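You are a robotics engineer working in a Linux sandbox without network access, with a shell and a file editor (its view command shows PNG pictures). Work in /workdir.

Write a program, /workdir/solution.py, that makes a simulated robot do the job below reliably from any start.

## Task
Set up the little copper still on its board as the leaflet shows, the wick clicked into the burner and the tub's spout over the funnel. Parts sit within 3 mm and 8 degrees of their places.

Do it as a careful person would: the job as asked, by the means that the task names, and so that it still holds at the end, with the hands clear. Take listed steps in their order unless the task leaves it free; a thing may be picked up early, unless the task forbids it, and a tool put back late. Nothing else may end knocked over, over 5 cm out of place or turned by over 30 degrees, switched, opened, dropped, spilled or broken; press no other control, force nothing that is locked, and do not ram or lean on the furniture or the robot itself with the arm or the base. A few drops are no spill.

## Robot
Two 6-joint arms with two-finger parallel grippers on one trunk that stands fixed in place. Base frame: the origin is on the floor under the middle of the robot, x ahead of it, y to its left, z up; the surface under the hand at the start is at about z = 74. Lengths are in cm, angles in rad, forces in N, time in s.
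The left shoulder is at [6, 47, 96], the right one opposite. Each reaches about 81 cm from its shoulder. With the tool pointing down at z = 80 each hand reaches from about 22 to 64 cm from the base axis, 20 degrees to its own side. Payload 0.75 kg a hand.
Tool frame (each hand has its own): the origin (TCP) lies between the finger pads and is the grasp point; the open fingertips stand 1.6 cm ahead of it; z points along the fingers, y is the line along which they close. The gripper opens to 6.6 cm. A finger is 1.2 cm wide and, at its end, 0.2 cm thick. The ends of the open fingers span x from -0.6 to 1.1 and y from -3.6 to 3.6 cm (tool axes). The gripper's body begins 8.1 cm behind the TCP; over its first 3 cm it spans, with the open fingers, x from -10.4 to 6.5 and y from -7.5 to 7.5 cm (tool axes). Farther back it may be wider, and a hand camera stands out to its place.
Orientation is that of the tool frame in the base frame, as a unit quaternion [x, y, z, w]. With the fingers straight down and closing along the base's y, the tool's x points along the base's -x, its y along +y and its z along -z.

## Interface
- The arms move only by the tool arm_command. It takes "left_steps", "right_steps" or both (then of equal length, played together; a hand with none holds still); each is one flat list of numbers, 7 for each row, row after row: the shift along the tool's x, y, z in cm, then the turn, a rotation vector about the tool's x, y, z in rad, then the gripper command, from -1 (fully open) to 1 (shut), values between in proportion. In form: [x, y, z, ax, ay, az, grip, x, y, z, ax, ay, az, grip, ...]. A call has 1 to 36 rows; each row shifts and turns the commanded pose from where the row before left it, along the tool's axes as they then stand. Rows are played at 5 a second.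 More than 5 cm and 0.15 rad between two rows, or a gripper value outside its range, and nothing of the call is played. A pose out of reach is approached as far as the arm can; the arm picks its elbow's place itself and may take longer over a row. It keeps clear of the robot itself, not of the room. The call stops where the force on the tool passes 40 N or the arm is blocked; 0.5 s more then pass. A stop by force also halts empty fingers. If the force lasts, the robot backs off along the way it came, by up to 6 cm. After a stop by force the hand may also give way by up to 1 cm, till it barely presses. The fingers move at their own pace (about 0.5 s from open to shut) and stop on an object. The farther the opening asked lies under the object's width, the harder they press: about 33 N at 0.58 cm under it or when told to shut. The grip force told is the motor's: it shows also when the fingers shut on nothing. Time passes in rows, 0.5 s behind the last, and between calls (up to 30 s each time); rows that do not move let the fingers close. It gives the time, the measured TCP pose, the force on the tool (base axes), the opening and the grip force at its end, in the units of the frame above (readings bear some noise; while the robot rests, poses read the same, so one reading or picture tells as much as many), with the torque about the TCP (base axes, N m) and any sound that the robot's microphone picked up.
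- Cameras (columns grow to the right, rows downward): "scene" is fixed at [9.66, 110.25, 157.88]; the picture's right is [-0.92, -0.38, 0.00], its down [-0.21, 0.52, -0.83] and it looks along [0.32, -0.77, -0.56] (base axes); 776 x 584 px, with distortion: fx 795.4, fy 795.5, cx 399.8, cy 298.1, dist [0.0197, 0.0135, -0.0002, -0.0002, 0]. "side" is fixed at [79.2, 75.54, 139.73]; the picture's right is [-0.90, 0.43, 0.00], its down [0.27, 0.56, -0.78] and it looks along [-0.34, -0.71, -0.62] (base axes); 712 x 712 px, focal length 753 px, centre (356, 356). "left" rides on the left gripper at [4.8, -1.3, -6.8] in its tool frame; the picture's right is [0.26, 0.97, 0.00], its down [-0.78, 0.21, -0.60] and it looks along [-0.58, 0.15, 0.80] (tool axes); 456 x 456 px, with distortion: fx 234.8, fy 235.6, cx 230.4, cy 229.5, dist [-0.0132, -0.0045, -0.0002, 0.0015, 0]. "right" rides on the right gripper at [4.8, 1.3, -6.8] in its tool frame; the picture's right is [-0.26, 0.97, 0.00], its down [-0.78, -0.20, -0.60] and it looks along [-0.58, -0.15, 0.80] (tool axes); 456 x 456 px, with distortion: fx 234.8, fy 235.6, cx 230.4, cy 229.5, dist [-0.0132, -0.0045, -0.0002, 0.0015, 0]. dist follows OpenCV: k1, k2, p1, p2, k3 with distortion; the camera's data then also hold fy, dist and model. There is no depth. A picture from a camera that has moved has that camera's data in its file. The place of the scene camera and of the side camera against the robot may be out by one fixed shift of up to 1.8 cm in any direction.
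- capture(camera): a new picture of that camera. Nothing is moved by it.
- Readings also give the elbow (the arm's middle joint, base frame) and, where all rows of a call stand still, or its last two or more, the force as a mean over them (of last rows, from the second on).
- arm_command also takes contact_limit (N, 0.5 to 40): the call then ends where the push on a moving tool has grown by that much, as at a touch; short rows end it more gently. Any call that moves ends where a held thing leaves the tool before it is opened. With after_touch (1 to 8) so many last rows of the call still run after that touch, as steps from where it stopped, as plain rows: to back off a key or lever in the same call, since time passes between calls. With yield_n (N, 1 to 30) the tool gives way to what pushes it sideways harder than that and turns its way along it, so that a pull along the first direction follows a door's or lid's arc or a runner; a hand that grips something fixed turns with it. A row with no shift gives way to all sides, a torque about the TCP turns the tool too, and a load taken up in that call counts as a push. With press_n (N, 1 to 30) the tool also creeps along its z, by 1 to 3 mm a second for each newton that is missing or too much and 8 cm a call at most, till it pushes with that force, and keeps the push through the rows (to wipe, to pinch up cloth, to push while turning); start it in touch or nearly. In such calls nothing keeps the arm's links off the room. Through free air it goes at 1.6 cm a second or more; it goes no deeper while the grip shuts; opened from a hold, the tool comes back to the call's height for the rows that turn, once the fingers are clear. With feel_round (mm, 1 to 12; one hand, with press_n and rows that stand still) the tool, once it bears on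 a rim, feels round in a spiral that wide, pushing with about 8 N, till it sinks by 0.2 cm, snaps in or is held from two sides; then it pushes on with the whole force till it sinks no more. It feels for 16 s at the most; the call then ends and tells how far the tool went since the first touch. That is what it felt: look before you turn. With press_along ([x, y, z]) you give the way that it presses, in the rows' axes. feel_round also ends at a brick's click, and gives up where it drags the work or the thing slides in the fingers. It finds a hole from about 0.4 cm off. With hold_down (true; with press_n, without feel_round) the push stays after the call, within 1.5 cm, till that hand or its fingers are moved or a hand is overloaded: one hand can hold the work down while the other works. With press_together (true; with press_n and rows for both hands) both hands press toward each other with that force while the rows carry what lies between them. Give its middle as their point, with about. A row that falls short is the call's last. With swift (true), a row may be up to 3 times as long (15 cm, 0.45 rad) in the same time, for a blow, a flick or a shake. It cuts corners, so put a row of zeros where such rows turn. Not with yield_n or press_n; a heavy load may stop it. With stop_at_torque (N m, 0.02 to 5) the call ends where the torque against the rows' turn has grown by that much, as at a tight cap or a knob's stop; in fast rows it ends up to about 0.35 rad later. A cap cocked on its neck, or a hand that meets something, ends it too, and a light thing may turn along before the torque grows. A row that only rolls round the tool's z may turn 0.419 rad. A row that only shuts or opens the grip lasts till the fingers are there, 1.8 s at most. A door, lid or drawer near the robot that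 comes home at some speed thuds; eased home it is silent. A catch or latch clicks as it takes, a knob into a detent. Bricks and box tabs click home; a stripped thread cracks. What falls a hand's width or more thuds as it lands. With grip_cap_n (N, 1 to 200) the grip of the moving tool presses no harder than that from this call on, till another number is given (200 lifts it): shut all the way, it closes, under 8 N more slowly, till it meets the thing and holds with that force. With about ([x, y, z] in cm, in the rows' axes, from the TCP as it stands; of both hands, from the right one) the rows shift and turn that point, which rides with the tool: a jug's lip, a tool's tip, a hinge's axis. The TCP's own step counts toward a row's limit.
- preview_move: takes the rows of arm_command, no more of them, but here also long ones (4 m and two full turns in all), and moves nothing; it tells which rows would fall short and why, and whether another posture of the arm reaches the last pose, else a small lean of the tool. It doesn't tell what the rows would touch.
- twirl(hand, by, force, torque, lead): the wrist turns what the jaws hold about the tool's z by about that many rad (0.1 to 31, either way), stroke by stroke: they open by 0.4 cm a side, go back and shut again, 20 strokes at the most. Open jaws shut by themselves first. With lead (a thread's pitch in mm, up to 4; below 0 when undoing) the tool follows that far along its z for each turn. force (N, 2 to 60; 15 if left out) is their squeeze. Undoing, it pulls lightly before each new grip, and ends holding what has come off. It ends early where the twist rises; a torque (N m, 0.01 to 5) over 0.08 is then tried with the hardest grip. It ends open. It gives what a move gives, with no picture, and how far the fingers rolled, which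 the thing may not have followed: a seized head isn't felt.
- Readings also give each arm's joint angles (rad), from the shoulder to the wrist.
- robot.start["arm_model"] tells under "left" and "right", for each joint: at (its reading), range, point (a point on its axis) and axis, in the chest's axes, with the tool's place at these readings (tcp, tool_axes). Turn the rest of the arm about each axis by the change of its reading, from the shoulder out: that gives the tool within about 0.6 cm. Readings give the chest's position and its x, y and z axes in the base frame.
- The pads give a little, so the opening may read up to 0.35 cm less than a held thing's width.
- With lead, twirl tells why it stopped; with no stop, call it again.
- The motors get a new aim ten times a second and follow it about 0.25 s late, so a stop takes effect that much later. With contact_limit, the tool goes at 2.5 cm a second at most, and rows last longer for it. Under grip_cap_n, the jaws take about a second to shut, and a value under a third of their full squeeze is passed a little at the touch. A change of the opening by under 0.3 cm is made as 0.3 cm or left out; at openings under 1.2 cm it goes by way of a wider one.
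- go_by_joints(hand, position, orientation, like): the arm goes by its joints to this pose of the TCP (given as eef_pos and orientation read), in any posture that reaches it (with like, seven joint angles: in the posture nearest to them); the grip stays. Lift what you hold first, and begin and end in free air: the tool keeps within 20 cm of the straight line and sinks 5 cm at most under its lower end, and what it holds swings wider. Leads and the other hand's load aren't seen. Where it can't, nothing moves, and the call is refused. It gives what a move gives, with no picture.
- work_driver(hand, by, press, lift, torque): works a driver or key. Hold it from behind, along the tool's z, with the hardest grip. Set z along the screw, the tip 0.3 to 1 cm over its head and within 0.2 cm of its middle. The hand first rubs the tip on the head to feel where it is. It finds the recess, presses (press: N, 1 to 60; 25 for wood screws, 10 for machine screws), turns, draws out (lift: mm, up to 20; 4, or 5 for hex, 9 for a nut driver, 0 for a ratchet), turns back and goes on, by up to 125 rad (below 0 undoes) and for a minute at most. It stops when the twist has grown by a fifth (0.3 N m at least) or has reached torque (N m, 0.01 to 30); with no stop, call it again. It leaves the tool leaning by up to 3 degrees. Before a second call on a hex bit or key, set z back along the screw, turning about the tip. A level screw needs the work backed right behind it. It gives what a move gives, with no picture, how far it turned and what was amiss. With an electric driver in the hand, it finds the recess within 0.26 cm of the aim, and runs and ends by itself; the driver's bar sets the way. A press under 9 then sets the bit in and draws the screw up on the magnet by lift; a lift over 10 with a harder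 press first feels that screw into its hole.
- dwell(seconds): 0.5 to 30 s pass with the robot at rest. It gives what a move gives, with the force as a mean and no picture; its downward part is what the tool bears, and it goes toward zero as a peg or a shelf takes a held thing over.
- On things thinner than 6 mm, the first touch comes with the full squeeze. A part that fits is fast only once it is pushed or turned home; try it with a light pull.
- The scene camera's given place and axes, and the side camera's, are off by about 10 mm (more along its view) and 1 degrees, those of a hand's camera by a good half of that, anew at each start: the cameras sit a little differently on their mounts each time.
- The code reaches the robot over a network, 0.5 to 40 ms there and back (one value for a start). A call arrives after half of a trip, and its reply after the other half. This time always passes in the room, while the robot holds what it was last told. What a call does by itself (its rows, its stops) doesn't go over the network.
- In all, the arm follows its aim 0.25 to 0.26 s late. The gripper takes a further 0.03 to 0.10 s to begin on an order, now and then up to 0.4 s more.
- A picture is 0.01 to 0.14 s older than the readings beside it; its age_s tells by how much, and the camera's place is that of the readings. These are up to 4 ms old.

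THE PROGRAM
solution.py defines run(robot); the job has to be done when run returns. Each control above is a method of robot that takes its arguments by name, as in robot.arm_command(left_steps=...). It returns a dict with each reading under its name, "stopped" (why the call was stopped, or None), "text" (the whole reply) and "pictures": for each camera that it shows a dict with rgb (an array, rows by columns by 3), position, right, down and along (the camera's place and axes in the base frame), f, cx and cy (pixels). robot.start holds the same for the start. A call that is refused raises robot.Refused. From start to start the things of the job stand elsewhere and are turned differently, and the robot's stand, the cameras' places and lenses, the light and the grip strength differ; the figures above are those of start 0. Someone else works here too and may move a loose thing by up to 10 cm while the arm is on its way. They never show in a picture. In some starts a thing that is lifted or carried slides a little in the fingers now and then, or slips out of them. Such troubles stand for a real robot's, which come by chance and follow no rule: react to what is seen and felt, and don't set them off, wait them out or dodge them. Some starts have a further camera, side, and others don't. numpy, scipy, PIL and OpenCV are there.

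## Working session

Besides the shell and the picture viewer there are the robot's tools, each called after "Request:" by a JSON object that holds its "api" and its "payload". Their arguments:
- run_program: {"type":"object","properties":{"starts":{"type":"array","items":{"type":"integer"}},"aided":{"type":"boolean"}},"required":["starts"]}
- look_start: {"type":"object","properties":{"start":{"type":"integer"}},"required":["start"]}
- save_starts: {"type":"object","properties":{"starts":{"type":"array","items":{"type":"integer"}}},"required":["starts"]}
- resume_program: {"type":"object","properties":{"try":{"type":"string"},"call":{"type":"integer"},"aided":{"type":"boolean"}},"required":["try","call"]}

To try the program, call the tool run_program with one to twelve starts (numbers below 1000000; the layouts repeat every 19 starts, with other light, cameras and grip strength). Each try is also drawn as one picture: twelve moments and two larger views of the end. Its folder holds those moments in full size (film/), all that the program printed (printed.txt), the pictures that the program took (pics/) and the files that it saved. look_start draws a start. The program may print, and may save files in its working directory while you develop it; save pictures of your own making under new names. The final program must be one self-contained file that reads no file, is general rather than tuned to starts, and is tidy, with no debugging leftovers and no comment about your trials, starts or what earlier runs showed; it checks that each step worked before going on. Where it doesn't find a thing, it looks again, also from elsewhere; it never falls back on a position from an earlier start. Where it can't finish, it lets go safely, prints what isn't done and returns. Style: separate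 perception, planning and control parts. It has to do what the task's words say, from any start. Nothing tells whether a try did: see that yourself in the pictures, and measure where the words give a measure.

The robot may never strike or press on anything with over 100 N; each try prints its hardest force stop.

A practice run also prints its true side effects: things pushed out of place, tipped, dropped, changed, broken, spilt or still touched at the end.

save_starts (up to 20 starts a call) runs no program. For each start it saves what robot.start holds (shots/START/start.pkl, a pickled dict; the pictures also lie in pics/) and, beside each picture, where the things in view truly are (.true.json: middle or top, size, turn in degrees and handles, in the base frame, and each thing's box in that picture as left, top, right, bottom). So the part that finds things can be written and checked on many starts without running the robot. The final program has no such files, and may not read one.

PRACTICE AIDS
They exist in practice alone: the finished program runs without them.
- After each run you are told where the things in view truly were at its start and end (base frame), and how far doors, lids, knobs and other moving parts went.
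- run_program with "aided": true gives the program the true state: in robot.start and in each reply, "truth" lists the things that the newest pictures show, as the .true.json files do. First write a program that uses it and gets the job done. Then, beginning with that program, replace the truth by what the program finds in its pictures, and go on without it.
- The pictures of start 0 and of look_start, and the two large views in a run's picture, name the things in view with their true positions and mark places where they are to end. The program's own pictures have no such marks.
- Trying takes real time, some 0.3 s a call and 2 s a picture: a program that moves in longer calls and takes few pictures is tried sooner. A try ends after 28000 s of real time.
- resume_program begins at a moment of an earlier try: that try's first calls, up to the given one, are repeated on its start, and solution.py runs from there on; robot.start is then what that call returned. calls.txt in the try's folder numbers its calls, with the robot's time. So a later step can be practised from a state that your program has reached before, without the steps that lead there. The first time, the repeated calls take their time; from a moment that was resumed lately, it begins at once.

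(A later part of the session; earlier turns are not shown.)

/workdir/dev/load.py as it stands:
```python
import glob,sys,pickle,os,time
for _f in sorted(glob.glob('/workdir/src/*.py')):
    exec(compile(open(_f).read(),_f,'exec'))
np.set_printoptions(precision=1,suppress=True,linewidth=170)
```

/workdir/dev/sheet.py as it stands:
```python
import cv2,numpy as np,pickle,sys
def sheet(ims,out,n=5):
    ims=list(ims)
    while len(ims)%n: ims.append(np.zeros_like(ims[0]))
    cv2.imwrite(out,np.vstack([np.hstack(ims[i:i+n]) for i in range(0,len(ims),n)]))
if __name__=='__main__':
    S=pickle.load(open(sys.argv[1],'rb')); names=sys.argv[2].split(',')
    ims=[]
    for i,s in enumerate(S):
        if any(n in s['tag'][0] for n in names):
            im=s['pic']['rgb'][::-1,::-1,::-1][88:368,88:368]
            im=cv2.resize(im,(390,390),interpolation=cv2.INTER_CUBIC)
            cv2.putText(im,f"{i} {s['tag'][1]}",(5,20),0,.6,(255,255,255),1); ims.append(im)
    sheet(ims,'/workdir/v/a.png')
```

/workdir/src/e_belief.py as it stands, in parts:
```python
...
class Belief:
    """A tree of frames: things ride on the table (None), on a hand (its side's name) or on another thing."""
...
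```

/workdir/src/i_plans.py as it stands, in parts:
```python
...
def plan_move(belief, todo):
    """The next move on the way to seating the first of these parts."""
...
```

```bash
cd /workdir && cat > dev/mem2.py <<'F'
exec(open('/workdir/dev/util.py').read())
import resource
def rss(): return resource.getrusage(resource.RUSAGE_SELF).ru_maxrss/1024
last=[rss()]
def prof(frame,event,arg):
    if event in('return','c_return'):
        r=rss()
        if r>last[0]+15:
            st=[];f=frame
            while f and len(st)<5:
                if 'workdir' in f.f_code.co_filename: st.append('%s:%d'%(f.f_code.co_name,f.f_lineno))
                f=f.f_back
            print('%d -> %d'%(last[0],r),st)
        last[0]=r
S=pickle.load(open('/workdir/runs/'+sys.argv[1],'rb')); B=Belief(); B.__dict__=S['B']; B.shape={n:SHAPES[n] if n in SHAPES else FINGERS[n[1]] for n in B.shape}
sys.setprofile(prof); m=plan_move(B,S['job']['todo']); sys.setprofile(None); print(rss())
F
OMP_NUM_THREADS=1 python dev/mem2.py 056_start401/state_121.pkl; grep -l "no hand can" runs/*/printed.txt; grep -c . /dev/null; sed -n '498,540p' runs/056_start418/log.txt | cut -c1-150 | grep -v STATE | head -24; tail -8 runs/056_start418/log.txt | cut -c1-150
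```

```text
95 -> 223 ['spaced:150', 'thinned:154', 'skin_of:170', 'hand_points:18', 'points:77']
224 -> 698 ['spaced:150', 'thinned:154', 'skin_of:170', 'part_points:28', 'free_spots:244']
698.43359375
runs/020_start7/printed.txt
runs/023_start8/printed.txt
runs/025_start0/printed.txt
runs/025_start1/printed.txt
runs/025_start2/printed.txt
runs/025_start4/printed.txt
runs/029_start12/printed.txt
runs/029_start7/printed.txt
runs/032_start11/printed.txt
runs/037_start11/printed.txt
runs/040_start8/printed.txt
runs/041_start222/printed.txt
runs/041_start224/printed.txt
runs/042_start222/printed.txt
runs/043_start15/printed.txt
runs/043_start2/printed.txt
runs/050_start127/printed.txt
runs/055_start411/printed.txt
runs/056_start418/printed.txt
0
 774.7 c735  find_again coil
 774.7 c735   survey <<run_path>.Survey object at 0x7fd94615bd90> 4
 774.7 c735    park right
 774.7 c735    park right
 774.7 c735    TROUBLE in survey no free way for the left arm
 774.7 c735   TROUBLE in find_again no free way for the left arm
 774.7 c735  find_again coil
 774.7 c735   park right
 774.7 c735   take_view left [64.05  0.79 77.18] ['coil']
 782.7 c737   park right
 782.7 c737   take_view left [64.05  0.79 77.18] ['coil']
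 783.5 c739   found ['coil'] 2 {'coil': (1.06, [64.1, 0.8, 77.2], 93, 21)} 4.4s
 783.5 c739  find_again coil
 783.5 c739   park right
 783.5 c739   take_view left [64.08  0.78 77.18] ['coil']
 790.4 c741   park right
 790.4 c741   take_view left [64.08  0.78 77.18] ['coil']
 791.3 c743   found ['coil'] 2 {'coil': (1.06, [64.1, 0.8, 77.2], 93, 21)} 7.9s
 791.3 c743  find_again coil
 791.3 c743   survey <<run_path>.Survey object at 0x7fd9461591d0> 4
 791.3 c743    park right
 791.3 c743    park right
 791.3 c743    TROUBLE in survey no free way for the left arm
 791.3 c743   TROUBLE in find_again no free way for the left arm
 803.4 c747   found ['coil'] 2 {'coil': (1.07, [64.1, 0.8, 77.2], 93, 21)} 4.8s
 803.4 c747  park left
 803.4 c747   TROUBLE in park no free way for the left arm
 803.4 c747  park right
 803.4 c747  park left
 803.4 c747   TROUBLE in park no free way for the left arm
 803.4 c747  park right
 803.4 c747  END real 1712 cpu 235
```

```bash
cd /workdir && wc -l src/*.py && cat src/a_geometry.py && cat dev/build.sh && cat dev/mem.py
```

```text
   154 src/a_geometry.py
   177 src/b_shapes.py
   263 src/c_parts.py
   170 src/d_picture.py
   149 src/e_belief.py
   166 src/f_tracker.py
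   295 src/g_finder.py
   144 src/h_space.py
   492 src/i_plans.py
   137 src/j_arm.py
   181 src/k_rig.py
   240 src/l_skills.py
   135 src/m_job.py
  2703 total
"""Sets up the little copper still on its board.

Perception fits the edges of the kit's shapes to the hand cameras' pictures; one Kalman filter keeps the things' poses
together with the arms' and the cameras' errors. Planning picks for each part a hand, a grip, if need be a stop on the
way, and a view from which the other hand's camera watches it go in. Control moves the soft arms in small steps, looks
after each one, and reports what did not work; the job then finds the things again and goes on from what it sees.
"""

from collections import Counter
from contextlib import contextmanager, suppress
from copy import copy
from dataclasses import dataclass, replace
from functools import cache, cached_property
from itertools import combinations, islice, product, takewhile

import cv2
import numpy as np
from scipy.sparse.csgraph import dijkstra
from scipy.spatial import ConvexHull, cKDTree
from scipy.spatial.transform import Rotation


class Trouble(Exception):
    """A step did not work."""


class NoWay(Trouble):
    """There is no free route."""


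# =====================================================================================
# Geometry (cm, rad; a pose is a 4 x 4 matrix, a twist is [shift, turn] about the origin)
# =====================================================================================

UP = np.array([0.0, 0.0, 1.0])
DEG = np.pi / 180


def unit(v):
    v = np.asarray(v, float)
    return v / (np.linalg.norm(v, axis=-1, keepdims=True) + 1e-12)


def wrap(angle):
    return (angle + np.pi) % (2 * np.pi) - np.pi


def rot_about(axis, angle):
    """Turns about x, y or z (axis 0, 1 or 2), one for each angle."""
    i, j = (axis + 1) % 3, (axis + 2) % 3
    result = np.zeros(np.shape(angle) + (3, 3))
    result[..., axis, axis] = 1
    result[..., i, i] = result[..., j, j] = np.cos(angle)
    result[..., j, i] = np.sin(angle)
    result[..., i, j] = -result[..., j, i]
    return result


def rot_y(angle):
    return rot_about(1, angle)


def rot_z(angle):
    return rot_about(2, angle)


def skew(v):
    return np.array([[0, -v[2], v[1]], [v[2], 0, -v[0]], [-v[1], v[0], 0]])


def rot_exp(v):
    return Rotation.from_rotvec(v).as_matrix()


def rot_log(rotation):
    return Rotation.from_matrix(rotation).as_rotvec()


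def rot_onto(axis, start=UP):
    """The shortest turn that takes the direction start to the direction axis."""
    axis, start = unit(axis), unit(start)
    cross = np.cross(start, axis)
    if np.linalg.norm(cross) < 1e-9:
        return np.eye(3) if axis @ start > 0 else rot_y(np.pi)
    return rot_exp(unit(cross) * np.arctan2(np.linalg.norm(cross), axis @ start))


def pose(position=(0, 0, 0), rotation=np.eye(3)):
    result = np.zeros(np.broadcast_shapes(np.shape(position)[:-1], np.shape(rotation)[:-2]) + (4, 4))
    result[..., :3, :3], result[..., :3, 3], result[..., 3, 3] = rotation, position, 1
    return result


def inverse(a):
    return np.linalg.inv(a)


def apply(a, points):
    """Points given in frame a, as seen from outside; many poses give many sets of points."""
    origin = a[:3, 3] if a.ndim == 2 else a[..., None, :3, 3]
    return np.asarray(points, float) @ np.swapaxes(a[..., :3, :3], -1, -2) + origin


def shifted(a, shift):
    return pose(a[..., :3, 3] + shift, a[..., :3, :3])


def nudged(a, step):
    """The pose a, shifted by step[:3] and turned about its own origin by step[3:]."""
    return pose(a[..., :3, 3] + step[..., :3], rot_exp(step[..., 3:]) @ a[..., :3, :3])


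def difference(a, b):
    """The step that nudges pose b to pose a."""
    return np.r_[a[:3, 3] - b[:3, 3], rot_log(a[:3, :3] @ b[:3, :3].T)]


def adjoint(origin, axes=None):
    """Maps a step about origin, given in these axes, to a twist."""
    axes = np.eye(3) if axes is None else axes
    result = np.zeros((6, 6))
    result[:3, :3] = result[3:, 3:] = axes
    result[:3, 3:] = skew(origin) @ axes
    return result


def upright(place):
    return place[2, 2] > 0.97


def heading(v):
    return np.arctan2(v[..., 1], v[..., 0])


def grid(*axes):
    return np.stack(np.meshgrid(*axes, indexing="ij"), -1).reshape(-1, len(axes))


def in_batches(function, rows, size=128):
    """Applies a function to a few rows at a time, which keeps its arrays small."""
    return np.concatenate([function(rows[first:first + size]) for first in range(0, len(rows), size)])


def spaced(points, spacing):
    """Marks some of the points, the earlier ones first, no two of them nearer than spacing (or each one's own)."""
    keep = np.ones(len(points), bool)
    for index, others in enumerate(cKDTree(points).query_ball_point(points, spacing)):
        if keep[index]:
            keep[[other for other in others if other > index]] = False
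    return keep


def thinned(points, spacing):
    return points[spaced(points, spacing)]
# bash dev/build.sh : the self-contained solution.py ; bash dev/build.sh dev : the logging stub
cd /workdir
if [ "$1" = dev ]; then cat > solution.py <<'F'
exec(open('/workdir/dev/harness.py').read())
@guarded
def run(robot):
    job=Job(robot); job.MOST_TROUBLES=8
    job.run()
F
else python - <<'F'
import glob
parts=[open(f).read().strip('\n') for f in sorted(glob.glob('/workdir/src/*.py'))]
open('/workdir/solution.py','w').write('\n\n\n'.join(parts)+'\n')
F
fi
exec(open('/workdir/dev/util.py').read())
import resource,tracemalloc
def rss(): return resource.getrusage(resource.RUSAGE_SELF).ru_maxrss/1024
print('loaded',rss())
S=pickle.load(open('/workdir/runs/'+sys.argv[1],'rb')); B=Belief(); B.__dict__=S['B']; B.shape={n:SHAPES[n] if n in SHAPES else FINGERS[n[1]] for n in B.shape}
t=time.time(); m=plan_move(B,S['job']['todo']); print(m.name,m.column.tool[:3,3],m.seat.place[:3,3],'peak',rss(),time.time()-t)
```

```bash
cd /workdir && grep -n "spaced\|thinned" src/*.py && cat src/b_shapes.py
```

```text
src/a_geometry.py:144:def spaced(points, spacing):
src/a_geometry.py:153:def thinned(points, spacing):
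src/a_geometry.py:154:    return points[spaced(points, spacing)]
src/b_shapes.py:170:    return thinned(np.vstack([apply(solid.place, solid.skin(spacing / 2)) for solid in shape]), spacing)
src/g_finder.py:32:    return on_table(name, rot_about(0, thinned((tilts if name in KEYED else np.abs(tilts))[:, None], 0.2)[:, 0]))
src/g_finder.py:153:        return poses[np.isin(centres[:, 0], thinned(centres, spacing)[:count, 0])][:count]
src/g_finder.py:236:            for middle in thinned(middles, 2 + self.sought.extent)[:2] if finds else ():
src/h_space.py:20:        points = thinned(points, np.clip(0.3 + 0.17 * (1.6 - points[:, 2]), 0.3, 1.9))
src/i_plans.py:216:    return [(costs[index], Column(side, tools[index], site)) for index in order[spaced(rot_z(turns[order])[:, 0], 0.4)]]
src/i_plans.py:254:    return thinned(spots[usable][np.argsort(cost[usable])], 5)

# =====================================================================================
# Solids: each lists its edges as seen from a point, is hit by rays and tells distances
# =====================================================================================


class Lathe:
    """An outline of (radius, height) points, counter-clockwise, turned round its z axis."""

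    def __init__(self, outline, paint, place=None, rims=True, flanks=True):
        self.outline = np.array(outline, float)
        self.paint, self.rims, self.flanks = paint, rims, flanks
        self.place = pose() if place is None else place
        self.start = self.outline
        self.run = np.roll(self.outline, -1, axis=0) - self.outline
        self.normal = unit(self.run[:, ::-1] * [1, -1])
        self.solid = self.start[:, 0] + np.abs(self.run[:, 0]) > 1e-6
        low, high = self.outline[:, 1].min(), self.outline[:, 1].max()
        self.middle = np.array([0, 0, (low + high) / 2])
        self.reach = np.hypot(self.outline[:, 0].max(), (high - low) / 2)

    def edges(self, eye, spacing):
        """Points, tangents, outward directions and whether each is on a contour."""
        found = []
        before = np.roll(self.normal, 1, axis=0)
        for (r, z), n0, n1 in zip(self.outline, before, self.normal):
            if r < 1e-6 or not self.rims:
                continue
            count = int(np.clip(2 * np.pi * r / spacing, 12, 160))
            angle = (np.arange(count) + 0.37) * 2 * np.pi / count
            out = np.c_[np.cos(angle), np.sin(angle), np.zeros(count)]
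            points = r * out + z * UP
            view = unit(eye - points)
            face0, face1 = ((view * (n[0] * out + n[1] * UP)).sum(1) > 0 for n in (n0, n1))
            contour = (face0 != face1) & (n0[0] * n1[1] - n0[1] * n1[0] > 0)
            keep = contour | (face0 & face1 & (n0 @ n1 < 0.8))
            mean = unit(n0 + n1)
            found.append([a[keep] for a in (points, np.cross(UP, out), mean[0] * out + mean[1] * UP, contour)])
        for (r, z), run, n in zip(self.start[self.solid], self.run[self.solid], self.normal[self.solid]):
            length = np.linalg.norm(run)
            if n[0] < 0.05 or length < 0.4 * spacing or not self.flanks:
                continue
            cosine = (r - n[1] * (eye[2] - z) / n[0]) / (np.hypot(eye[0], eye[1]) + 1e-9)
            if abs(cosine) >= 1:
                continue
            count = int(np.ceil(length / spacing))
            along = ((np.arange(count) + 0.5) / count)[:, None]
            for side in (-1, 1):
                out = rot_z(heading(eye) + side * np.arccos(cosine))[:, 0]
                line = run[0] * out + run[1] * UP
                ones = np.ones((count, 1))
                found.append([r * out + z * UP + along * line, ones * line / length,
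                              ones * (n[0] * out + n[1] * UP), np.ones(count, bool)])
        return found

    def hit(self, eye, rays):
        """How far each ray goes before it meets the solid."""
        (r0, z0), (dr, dz) = self.start[self.solid].T, self.run[self.solid].T
        flat = np.abs(dz) < 1e-6
        slope = dr / np.where(flat, 1, dz)
        base, grow = r0 + slope * (eye[2] - z0), slope * rays[:, 2:]
        across, toward = (rays[:, :2] ** 2).sum(1)[:, None], (rays[:, :2] @ eye[:2])[:, None]
        a, b, c = across - grow ** 2, toward - base * grow, eye[:2] @ eye[:2] - base ** 2
        with np.errstate(invalid="ignore", divide="ignore"):
            root = np.sqrt(b * b - a * c)
            best = np.full(len(rays), np.inf)
            for t in ((-b - root) / a, (-b + root) / a):
                part = (eye[2] + t * rays[:, 2:] - z0) / dz
                best = np.minimum(best, np.where((part >= 0) & (part <= 1) & (t > 0) & ~flat, t, np.inf).min(1))
            if flat.any():
                t = (z0[flat] - eye[2]) / rays[:, 2:]
                part = (np.sqrt(eye[:2] @ eye[:2] + 2 * t * toward + t * t * across) - r0[flat]) / dr[flat]
                best = np.minimum(best, np.where((part >= 0) & (part <= 1) & (t > 0), t, np.inf).min(1))
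        return best

    def distance(self, points):
        """From each point to the surface; below zero inside."""
        offset = np.c_[np.hypot(points[:, 0], points[:, 1]), points[:, 2]][:, None] - self.start[self.solid]
        run = self.run[self.solid]
        along = np.clip((offset * run).sum(-1) / (run * run).sum(-1), 0, 1)
        level = offset[..., 1] / np.where(np.abs(run[:, 1]) < 1e-9, 1e-9, run[:, 1])
        inside = ((level >= 0) & (level < 1) & (level * run[:, 0] > offset[..., 0])).sum(1) % 2
        return np.linalg.norm(offset - along[..., None] * run, axis=-1).min(1) * (1 - 2 * inside)

    def skin(self, spacing):
        """Points all over the surface."""
        points = []
        for start, run in zip(self.start[self.solid], self.run[self.solid]):
            for r, z in np.linspace(start, start + run, int(np.linalg.norm(run) / spacing) + 1, endpoint=False):
                angle = np.linspace(0, 2 * np.pi, int(2 * np.pi * r / spacing) + 1, endpoint=False) + 7 * z
                points.append(r * rot_z(angle)[..., 0] + z * UP)
        return np.vstack(points)


class Convex:
    """The convex hull of some corners; lines lists the edges that may be matched in pictures."""

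    def __init__(self, corners, paint, lines=(), place=None):
        self.corners, self.paint = np.array(corners, float), paint
        self.lines = np.array(lines, float).reshape(-1, 2, 3)
        self.place = pose() if place is None else place
        self.planes = np.unique(ConvexHull(self.corners).equations.round(6), axis=0)
        self.middle = (self.corners.min(0) + self.corners.max(0)) / 2
        self.reach = np.linalg.norm(self.corners - self.middle, axis=1).max()

    def edges(self, eye, spacing):
        found = []
        for a, b in self.lines:
            count = int(np.clip(np.linalg.norm(b - a) / spacing, 2, 70))
            faces = self.planes[np.argsort(-(self.planes @ np.r_[(a + b) / 2, 1]))[:2]]
            facing = faces @ np.r_[eye, 1] > 0
            ones = np.ones((count, 1))
            found.append([a + (np.arange(count)[:, None] + 0.5) / count * (b - a), ones * unit(b - a),
                          ones * unit(faces[:, :3].sum(0)), np.full(count, facing[0] != facing[1])])
        return found

    def hit(self, eye, rays):
        rate = rays @ self.planes[:, :3].T
        rate = np.where(np.abs(rate) < 1e-9, 1e-9, rate)
        t = -(self.planes @ np.r_[eye, 1]) / rate
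        enter, leave = np.where(rate < 0, t, 0).max(1), np.where(rate > 0, t, np.inf).min(1)
        return np.where(enter < leave, enter, np.inf)

    def distance(self, points):
        return (points @ self.planes[:, :3].T + self.planes[:, 3]).max(1)

    def skin(self, spacing):
        points = [self.corners]
        for a, b, c in self.corners[ConvexHull(self.corners).simplices]:
            shares = grid(*[np.linspace(0, 1, int(np.linalg.norm(end - a) / spacing) + 2) for end in (b, c)])
            points.append(a + shares[shares.sum(1) < 1 + 1e-9] @ [b - a, c - a])
        return np.vstack(points)


def block(low, high, paint, place=None):
    corners = np.array([[x, y, z] for x in (low[0], high[0]) for y in (low[1], high[1]) for z in (low[2], high[2])])
    lines = [(a, b) for i, a in enumerate(corners) for b in corners[:i] if (a != b).sum() == 1]
    return Convex(corners, paint, lines, place)


def ring(inner, outer, low, high, paint, x=0.0):
    return Lathe([(inner, low), (outer, low), (outer, high), (inner, high)], paint, pose((x, 0, 0)))


def tube(path, radius, paint):
    """A round tube along a path of (x, z) points."""
    path = np.array([(x, 0, z) for x, z in path], float)
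    return [Lathe([(0, 0), (radius, 0), (radius, length), (0, length)], paint, pose(a, rot_onto(b - a)), rims=False)
            for a, b, length in zip(path, path[1:], np.linalg.norm(np.diff(path, axis=0), axis=1))]


def distance_to(shape, points):
    return np.min([solid.distance(apply(inverse(solid.place), points)) for solid in shape], axis=0)


def cast(solids, eye, rays):
    """For (solid, pose) pairs and unit rays: the range of the first hit, and which pair it is on."""
    depth, which = np.full(len(rays), np.inf), np.full(len(rays), -1)
    for index, (solid, place) in enumerate(solids):
        to_middle = apply(place, solid.middle) - eye
        near = np.flatnonzero(to_middle @ to_middle - np.maximum(rays @ to_middle, 0) ** 2 < solid.reach ** 2)
        if len(near):
            t = solid.hit((eye - place[:3, 3]) @ place[:3, :3], rays[near] @ place[:3, :3])
            first = t < depth[near]
            depth[near[first]], which[near[first]] = t[first], index
    return depth, which


def skin_of(shape, spacing):
    return thinned(np.vstack([apply(solid.place, solid.skin(spacing / 2)) for solid in shape]), spacing)


def placed(shape, place):
    shape = [copy(solid) for solid in shape]
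    for solid in shape:
        solid.place = place @ solid.place
    return shape
```

```bash
cd /workdir && cat src/h_space.py src/j_arm.py
```

```text
# =====================================================================================
# Planning: free space and routes through it
# =====================================================================================

CRUISE = TABLE + 10.5


def other_side(side):
    return SIDES[side == "left"]


@cache
def hand_points(side):
    """Points on a shut hand, which finger each moves with, and the room it needs: more, the farther from the tips."""
    found = []
    for sign, shape in [(0, PALMS[side]), *FINGERS.items()]:
        points = skin_of(shape, 0.3)
        points = points[np.argsort(-points[:, 2], kind="stable")]
        points = thinned(points, np.clip(0.3 + 0.17 * (1.6 - points[:, 2]), 0.3, 1.9))
        found.append(np.c_[points, np.full(len(points), sign), np.clip(0.11 * (1.6 - points[:, 2]), 0.1, 1.4)])
    table = np.vstack(found)
    return table[:, :3], table[:, 3], table[:, 4]


@cache
def part_points(name):
    return skin_of(SHAPES[name], 0.9)


def spare_room(points, pads, obstacles):
    """For each set of points: how much farther they are from the obstacles than need be, up to 2 cm."""
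    flat, pads = points.reshape(-1, 3), np.tile(pads, len(points))
    spare = np.full(len(flat), 2.0)
    squares = (flat ** 2).sum(1)
    for shape, place, margin in obstacles:
        middles = np.array([apply(place @ solid.place, solid.middle) for solid in shape])
        centre = middles[0]
        reach = (np.linalg.norm(middles - centre, axis=1) + [solid.reach for solid in shape]).max()
        close = np.flatnonzero(squares - 2 * flat @ centre + centre @ centre < (reach + margin + pads + 2) ** 2)
        for solid, middle in zip(shape, middles):
            within = solid.reach + margin + pads[close] + spare[close]
            near = close[np.linalg.norm(flat[close] - middle, axis=1) < within]
            if len(near):
                distance = solid.distance(apply(inverse(place @ solid.place), flat[near]))
                spare[near] = np.minimum(spare[near], distance - pads[near] - margin)
    return spare.reshape(len(points), -1).min(1)


class Space:
    """The room around one arm. The other arm is left out, unless its joints are listed in others."""

    ARM_MARGIN = 2.5

    def __init__(self, belief, side, others=(), skip=()):
        self.belief, self.side, self.linkage = belief, side, belief.linkage(side)
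        self.load = [apply(belief.value[name], part_points(name))
                     for name in belief.things() if belief.parent[name] == side]
        self.obstacles = [(PLATFORM, pose(), 1.0)]
        self.obstacles += [(SHAPES[name], belief.pose(name), 1.5 * (name == "leaflet")) for name in belief.things()
                           if belief.root(name) not in SIDES and name not in skip]
        self.obstacles += [body for joints in others for body in self._other_arm(joints)]

    def _other_arm(self, joints):
        other, moved = other_side(self.side), self.belief.branch()
        moved.joints[other] = joints
        return [(*body, self.ARM_MARGIN) for name, body in moved.bodies().items()
                if name[0] == other or moved.root(name) == other]

    def crowded(self, postures, other_joints):
        """Whether the other arm is in the way of any of these postures."""
        points, pads = self.points(postures, OPEN, True)
        return spare_room(points, pads, self._other_arm(other_joints)).min() < 0

    def points(self, joints, opening, loaded):
        """For each row of joints: points on the arm, and the room that each needs."""
        hand, signs, pads = hand_points(self.side)
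        hand = np.vstack([hand + np.outer(signs, (0, opening / 2, 0))] + (self.load if loaded else []))
        frames = self.linkage.frames(joints)
        limb = np.outer(np.arange(0, 31, 3.0), UP)
        points = np.concatenate([apply(frames[5], hand), apply(frames[2], limb)], axis=1)
        return points, np.r_[pads, np.full(len(hand) - len(pads), 0.3), np.full(len(limb), 5.0)]

    def lowest(self, joints, opening, loaded=True):
        return self.points(joints, opening, loaded)[0][..., 2].min(1)

    def clearance(self, joints, opening, loaded=True, floor=TABLE):
        """For each row of joints: the room to spare, up to 2 cm."""
        def spare(some):
            points, pads = self.points(some, opening, loaded)
            over_table = (points[..., 2] - np.maximum(TABLE + pads, floor)).min(1)
            return np.minimum(spare_room(points, pads, self.obstacles), over_table)

        return in_batches(spare, joints)

    def route(self, start, goal, opening):
        """Waypoints from start to goal that keep above the loose things, and wide of the rest."""
        ends = np.array([start, goal])
        end_points = self.linkage.tool(ends)[:, :3, 3]
        end_spare = np.minimum(self.clearance(ends, opening, floor=CRUISE - 2), 1.5) - 0.2

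        def spare(joints):
            away = np.linalg.norm(self.linkage.tool(joints)[:, None, :3, 3] - end_points, axis=-1)
            wanted = np.minimum((end_spare + 0.2 * away).min(1), 1.5)
            return self.clearance(joints, opening, floor=CRUISE - 2) - wanted

        @cache
        def passable(a, b):
            return spare(np.linspace(nodes[a], nodes[b], int(effort(nodes[a], nodes[b]) / 0.035) + 3)).min() > 0

        nodes = ends
        if passable(0, 1):
            return [goal]
        nodes = np.r_[ends, self._stations(start, goal, spare)]
        lengths = effort(nodes[:, None], nodes) + 0.25
        for _ in range(250):
            before = dijkstra(lengths, indices=0, return_predecessors=True)[1]
            if before[1] < 0:
                break
            chain = [1]
            while chain[0]:
                chain.insert(0, before[chain[0]])
            blocked = next((pair for pair in zip(chain, chain[1:]) if not passable(*pair)), None)
            if blocked is None:
                return list(nodes[chain[1:]])
            lengths[blocked] = np.inf
        raise NoWay(f"no free way for the {self.side} arm")

    def _stations(self, start, goal, spare):
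        """Free postures beside the straight way, mostly above it and nearer to the shoulder."""
        dice = np.random.default_rng(0)
        shares = np.clip(dice.uniform(-0.3, 1.3, (400, 1)), 0, 1)
        tools = self.linkage.tool(start + shares * (goal - start))
        inward = unit((self.linkage.base[:3, 3] - tools[:, :3, 3]) * (1, 1, 0))
        shifts = dice.uniform(0, 1, (400, 1)) * inward + np.outer(dice.uniform(-0.1, 1.2, 400), UP)
        shifts = (shifts + 0.3 * dice.normal(size=(400, 3))) * dice.uniform(3, 22, (400, 1))
        joints = self.linkage.solve(shifted(tools, shifts))
        joints = joints[self.linkage.room(joints) > 0.02][:150]
        return joints[spare(joints) > 0][:36] if len(joints) else joints


def effort(a, b):
    """A distance between postures."""
    return np.linalg.norm((a - b) * (1, 1, 0.8, 0.35, 0.4, 0.25), axis=-1)

# =====================================================================================
# Control: driving the soft joints
# =====================================================================================


def grip_for(opening):
    return float(np.clip(1 - 2 * opening / OPEN, -1, 1))


class Arm:
    """Plays moves as rows of arm_command, leading each joint by the lag that its friction causes."""

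    ROW_SHIFT, ROW_TURN = 4.6, 0.14
    BAND = np.array([2.5, 20, 8, 3, 3, 3]) * 1e-3
    BACK_OFF = np.array([14, 0, 28, 0, 0, 0]) * 1e-3

    def __init__(self, robot, side):
        self.robot, self.side, self.linkage = robot, side, Linkage.nominal(side)
        self.grip, self.way, self.aim_known = -1.0, np.zeros(6), False
        self.sag, self.bias = np.array([0, -10, 0, 0, 0, 0]) * 1e-3, np.zeros(3)
        self.take(robot.start)
        self.aim = self.linkage.tool(self.joints - self.lag(self.joints, 0))

    def take(self, reply):
        self.reply = reply
        rough = self.linkage.tool(np.array(reply[self.side + "_joint angles"])[[0, 1, 3, 4, 5, 6]])
        self.joints = self.linkage.solve(pose(reply[self.side + "_eef_pos"] + self.bias, rough[:3, :3]))
        self.width = reply[self.side + "_gripper_width"]

    def refine(self, tool):
        """Takes the finer tool pose that a picture's data give; later readings are shifted to agree with it."""
        self.joints, self.bias = self.linkage.solve(tool), tool[:3, 3] - self.reply[self.side + "_eef_pos"]

    @property
    def tool(self):
        return self.linkage.tool(self.joints)

    @property
    def aim_joints(self):
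        return self.linkage.solve(self.aim)

    def lag(self, joints, way):
        """How far from its aim each joint comes to rest, after moving this way."""
        stretch = 30 * (np.sin(joints[..., 1] + Linkage.BEND) + np.sin(joints[..., 1] + joints[..., 2]))
        return self.sag - way * self.BAND + np.multiply.outer(stretch, [0, 0.0007, 0, 0, 0, 0])

    def restate_aim(self):
        """Tells the robot its aim outright, since rows count from an aim that a stop may have changed."""
        self.aim_known = False
        with suppress(self.robot.Refused):
            self.take(self.robot.go_by_joints(hand=self.side, position=self.aim[:3, 3].tolist(),
                                              orientation=Rotation.from_matrix(self.aim[:3, :3]).as_quat().tolist(),
                                              like=np.insert(self.aim_joints, 2, 0).tolist()))
            self.aim_known = True

    def rows_through(self, aims):
        rows = []
        for aim in aims:
            step = inverse(self.aim) @ aim
            shift, turn = step[:3, 3].round(2), rot_log(step[:3, :3]).round(5)
            rows.append([*shift.tolist(), *turn.tolist(), self.grip])
            self.aim = self.aim @ pose(shift, rot_exp(turn))
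        return rows

    def rows_to(self, joints, pace=1.0):
        start = self.aim_joints
        for count in range(1, 400):
            aims = self.linkage.tool(np.linspace(start, joints, count + 1))
            steps = inverse(aims[:-1]) @ aims[1:]
            if max(np.linalg.norm(steps[:, :3, 3], axis=1).max() / self.ROW_SHIFT,
                   np.linalg.norm(rot_log(steps[:, :3, :3]), axis=1).max() / self.ROW_TURN) < pace:
                break
        return self.rows_through(aims[1:])

    def send(self, rows, **options):
        """Plays rows; after a stop the arm is told to stay where it is."""
        for first in range(0, len(rows), 36):
            steps = [number for row in rows[first:first + 36] for number in row]
            self.take(self.robot.arm_command(**{self.side + "_steps": steps}, **options))
            if self.reply["stopped"] or "out of reach" in self.reply["text"]:
                reason = self.reply["stopped"] or "out of reach"
                self.way = np.zeros(6)
                self.aim = self.linkage.tool(self.joints - self.lag(self.joints, 0))
                self.restate_aim()
                raise Trouble(f"the {self.side} arm stopped: {reason}")
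        if not self.aim_known:
            self.restate_aim()

    def follow(self, path, pace=1.0):
        """Moves the joints' readings along a path through free air."""
        path = np.array(path)
        steps = np.diff(np.r_[[self.joints], path], axis=0)
        ways = np.clip(steps / (0.25 * self.BAND), -1, 1)
        self.send([row for aim in path - self.lag(path, ways) for row in self.rows_to(aim, pace)])
        self.way = ways[-1]
        surprise = self.joints - self.aim_joints - self.lag(self.joints, self.way)
        self.sag = self.sag + np.abs(self.way) * [0.3, 0.7, 0.7, 0.2, 0.2, 0.2] * surprise

    def inch(self, step, tip=(0, 0, 0), tolerance=0.045):
        """A short, exact step of a point on the tool. The big joints always end going one way, so their lag cancels."""
        goal = nudged(self.tool, step)
        wrists = self.linkage.frames(np.array([self.joints - self.BACK_OFF, self.joints]))[4][:, :3, 3]
        back = wrists[0] - wrists[1]
        if step[3:].any() or step[2] > 0.15 or self.way[:3].min() < 1:
            self.follow(self.linkage.solve(shifted(goal, [0.5 * back + 0.8 * UP, 0 * UP])))
        for gain in (1, 0.8, 0.6, 0.6, 0.6):
            error = apply(goal, tip) - apply(self.tool, tip)
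            if (np.linalg.norm(error[:2]) < tolerance and error[2] > -0.15) or error[2] > 0.35:
                break
            aim = shifted(self.aim, np.r_[gain * error[:2], min(error[2], 0)])
            self.send(self.rows_through(shifted(aim, [back, back, 0 * UP])))

    def slide(self, shift, **options):
        """Goes on slowly without turning, as down into a hole. The first joint loses its lead, or it would creep on."""
        waist = self.linkage.sign * np.cross(UP, self.tool[:3, 3] - self.linkage.base[:3, 3])
        shift = shift - 0.5 * self.way[0] * self.BAND[0] * waist
        self.way[0] = 0
        count = int(np.linalg.norm(shift) / 0.35) + 1
        self.send(self.rows_through(shifted(self.aim, np.linspace(0, shift, count + 1)[1:])), **options)

    def press_until_click(self, most=33.0):
        """Pushes straight down, harder and harder, and lets off again; tells whether a click was heard."""
        aim, spot, clicked = self.aim, self.tool[:2, 3], False
        for _ in range(20):
            self.slide(np.r_[0.8 * (spot - self.tool[:2, 3]), -0.34])
            clicked = any(line.startswith("heard") and ("snap" in line or "click" in line)
                          for line in self.reply["text"].splitlines())
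            if clicked or np.linalg.norm(self.reply[self.side + "_contact_force"]) > most:
                break
        self.slide(aim[:3, 3] + UP - self.aim[:3, 3])
        self.way = np.zeros(6)
        return clicked

    def set_opening(self, opening, force=200.0):
        self.grip = grip_for(opening)
        self.send([[0, 0, 0, 0, 0, 0, self.grip]], grip_cap_n=force)
```

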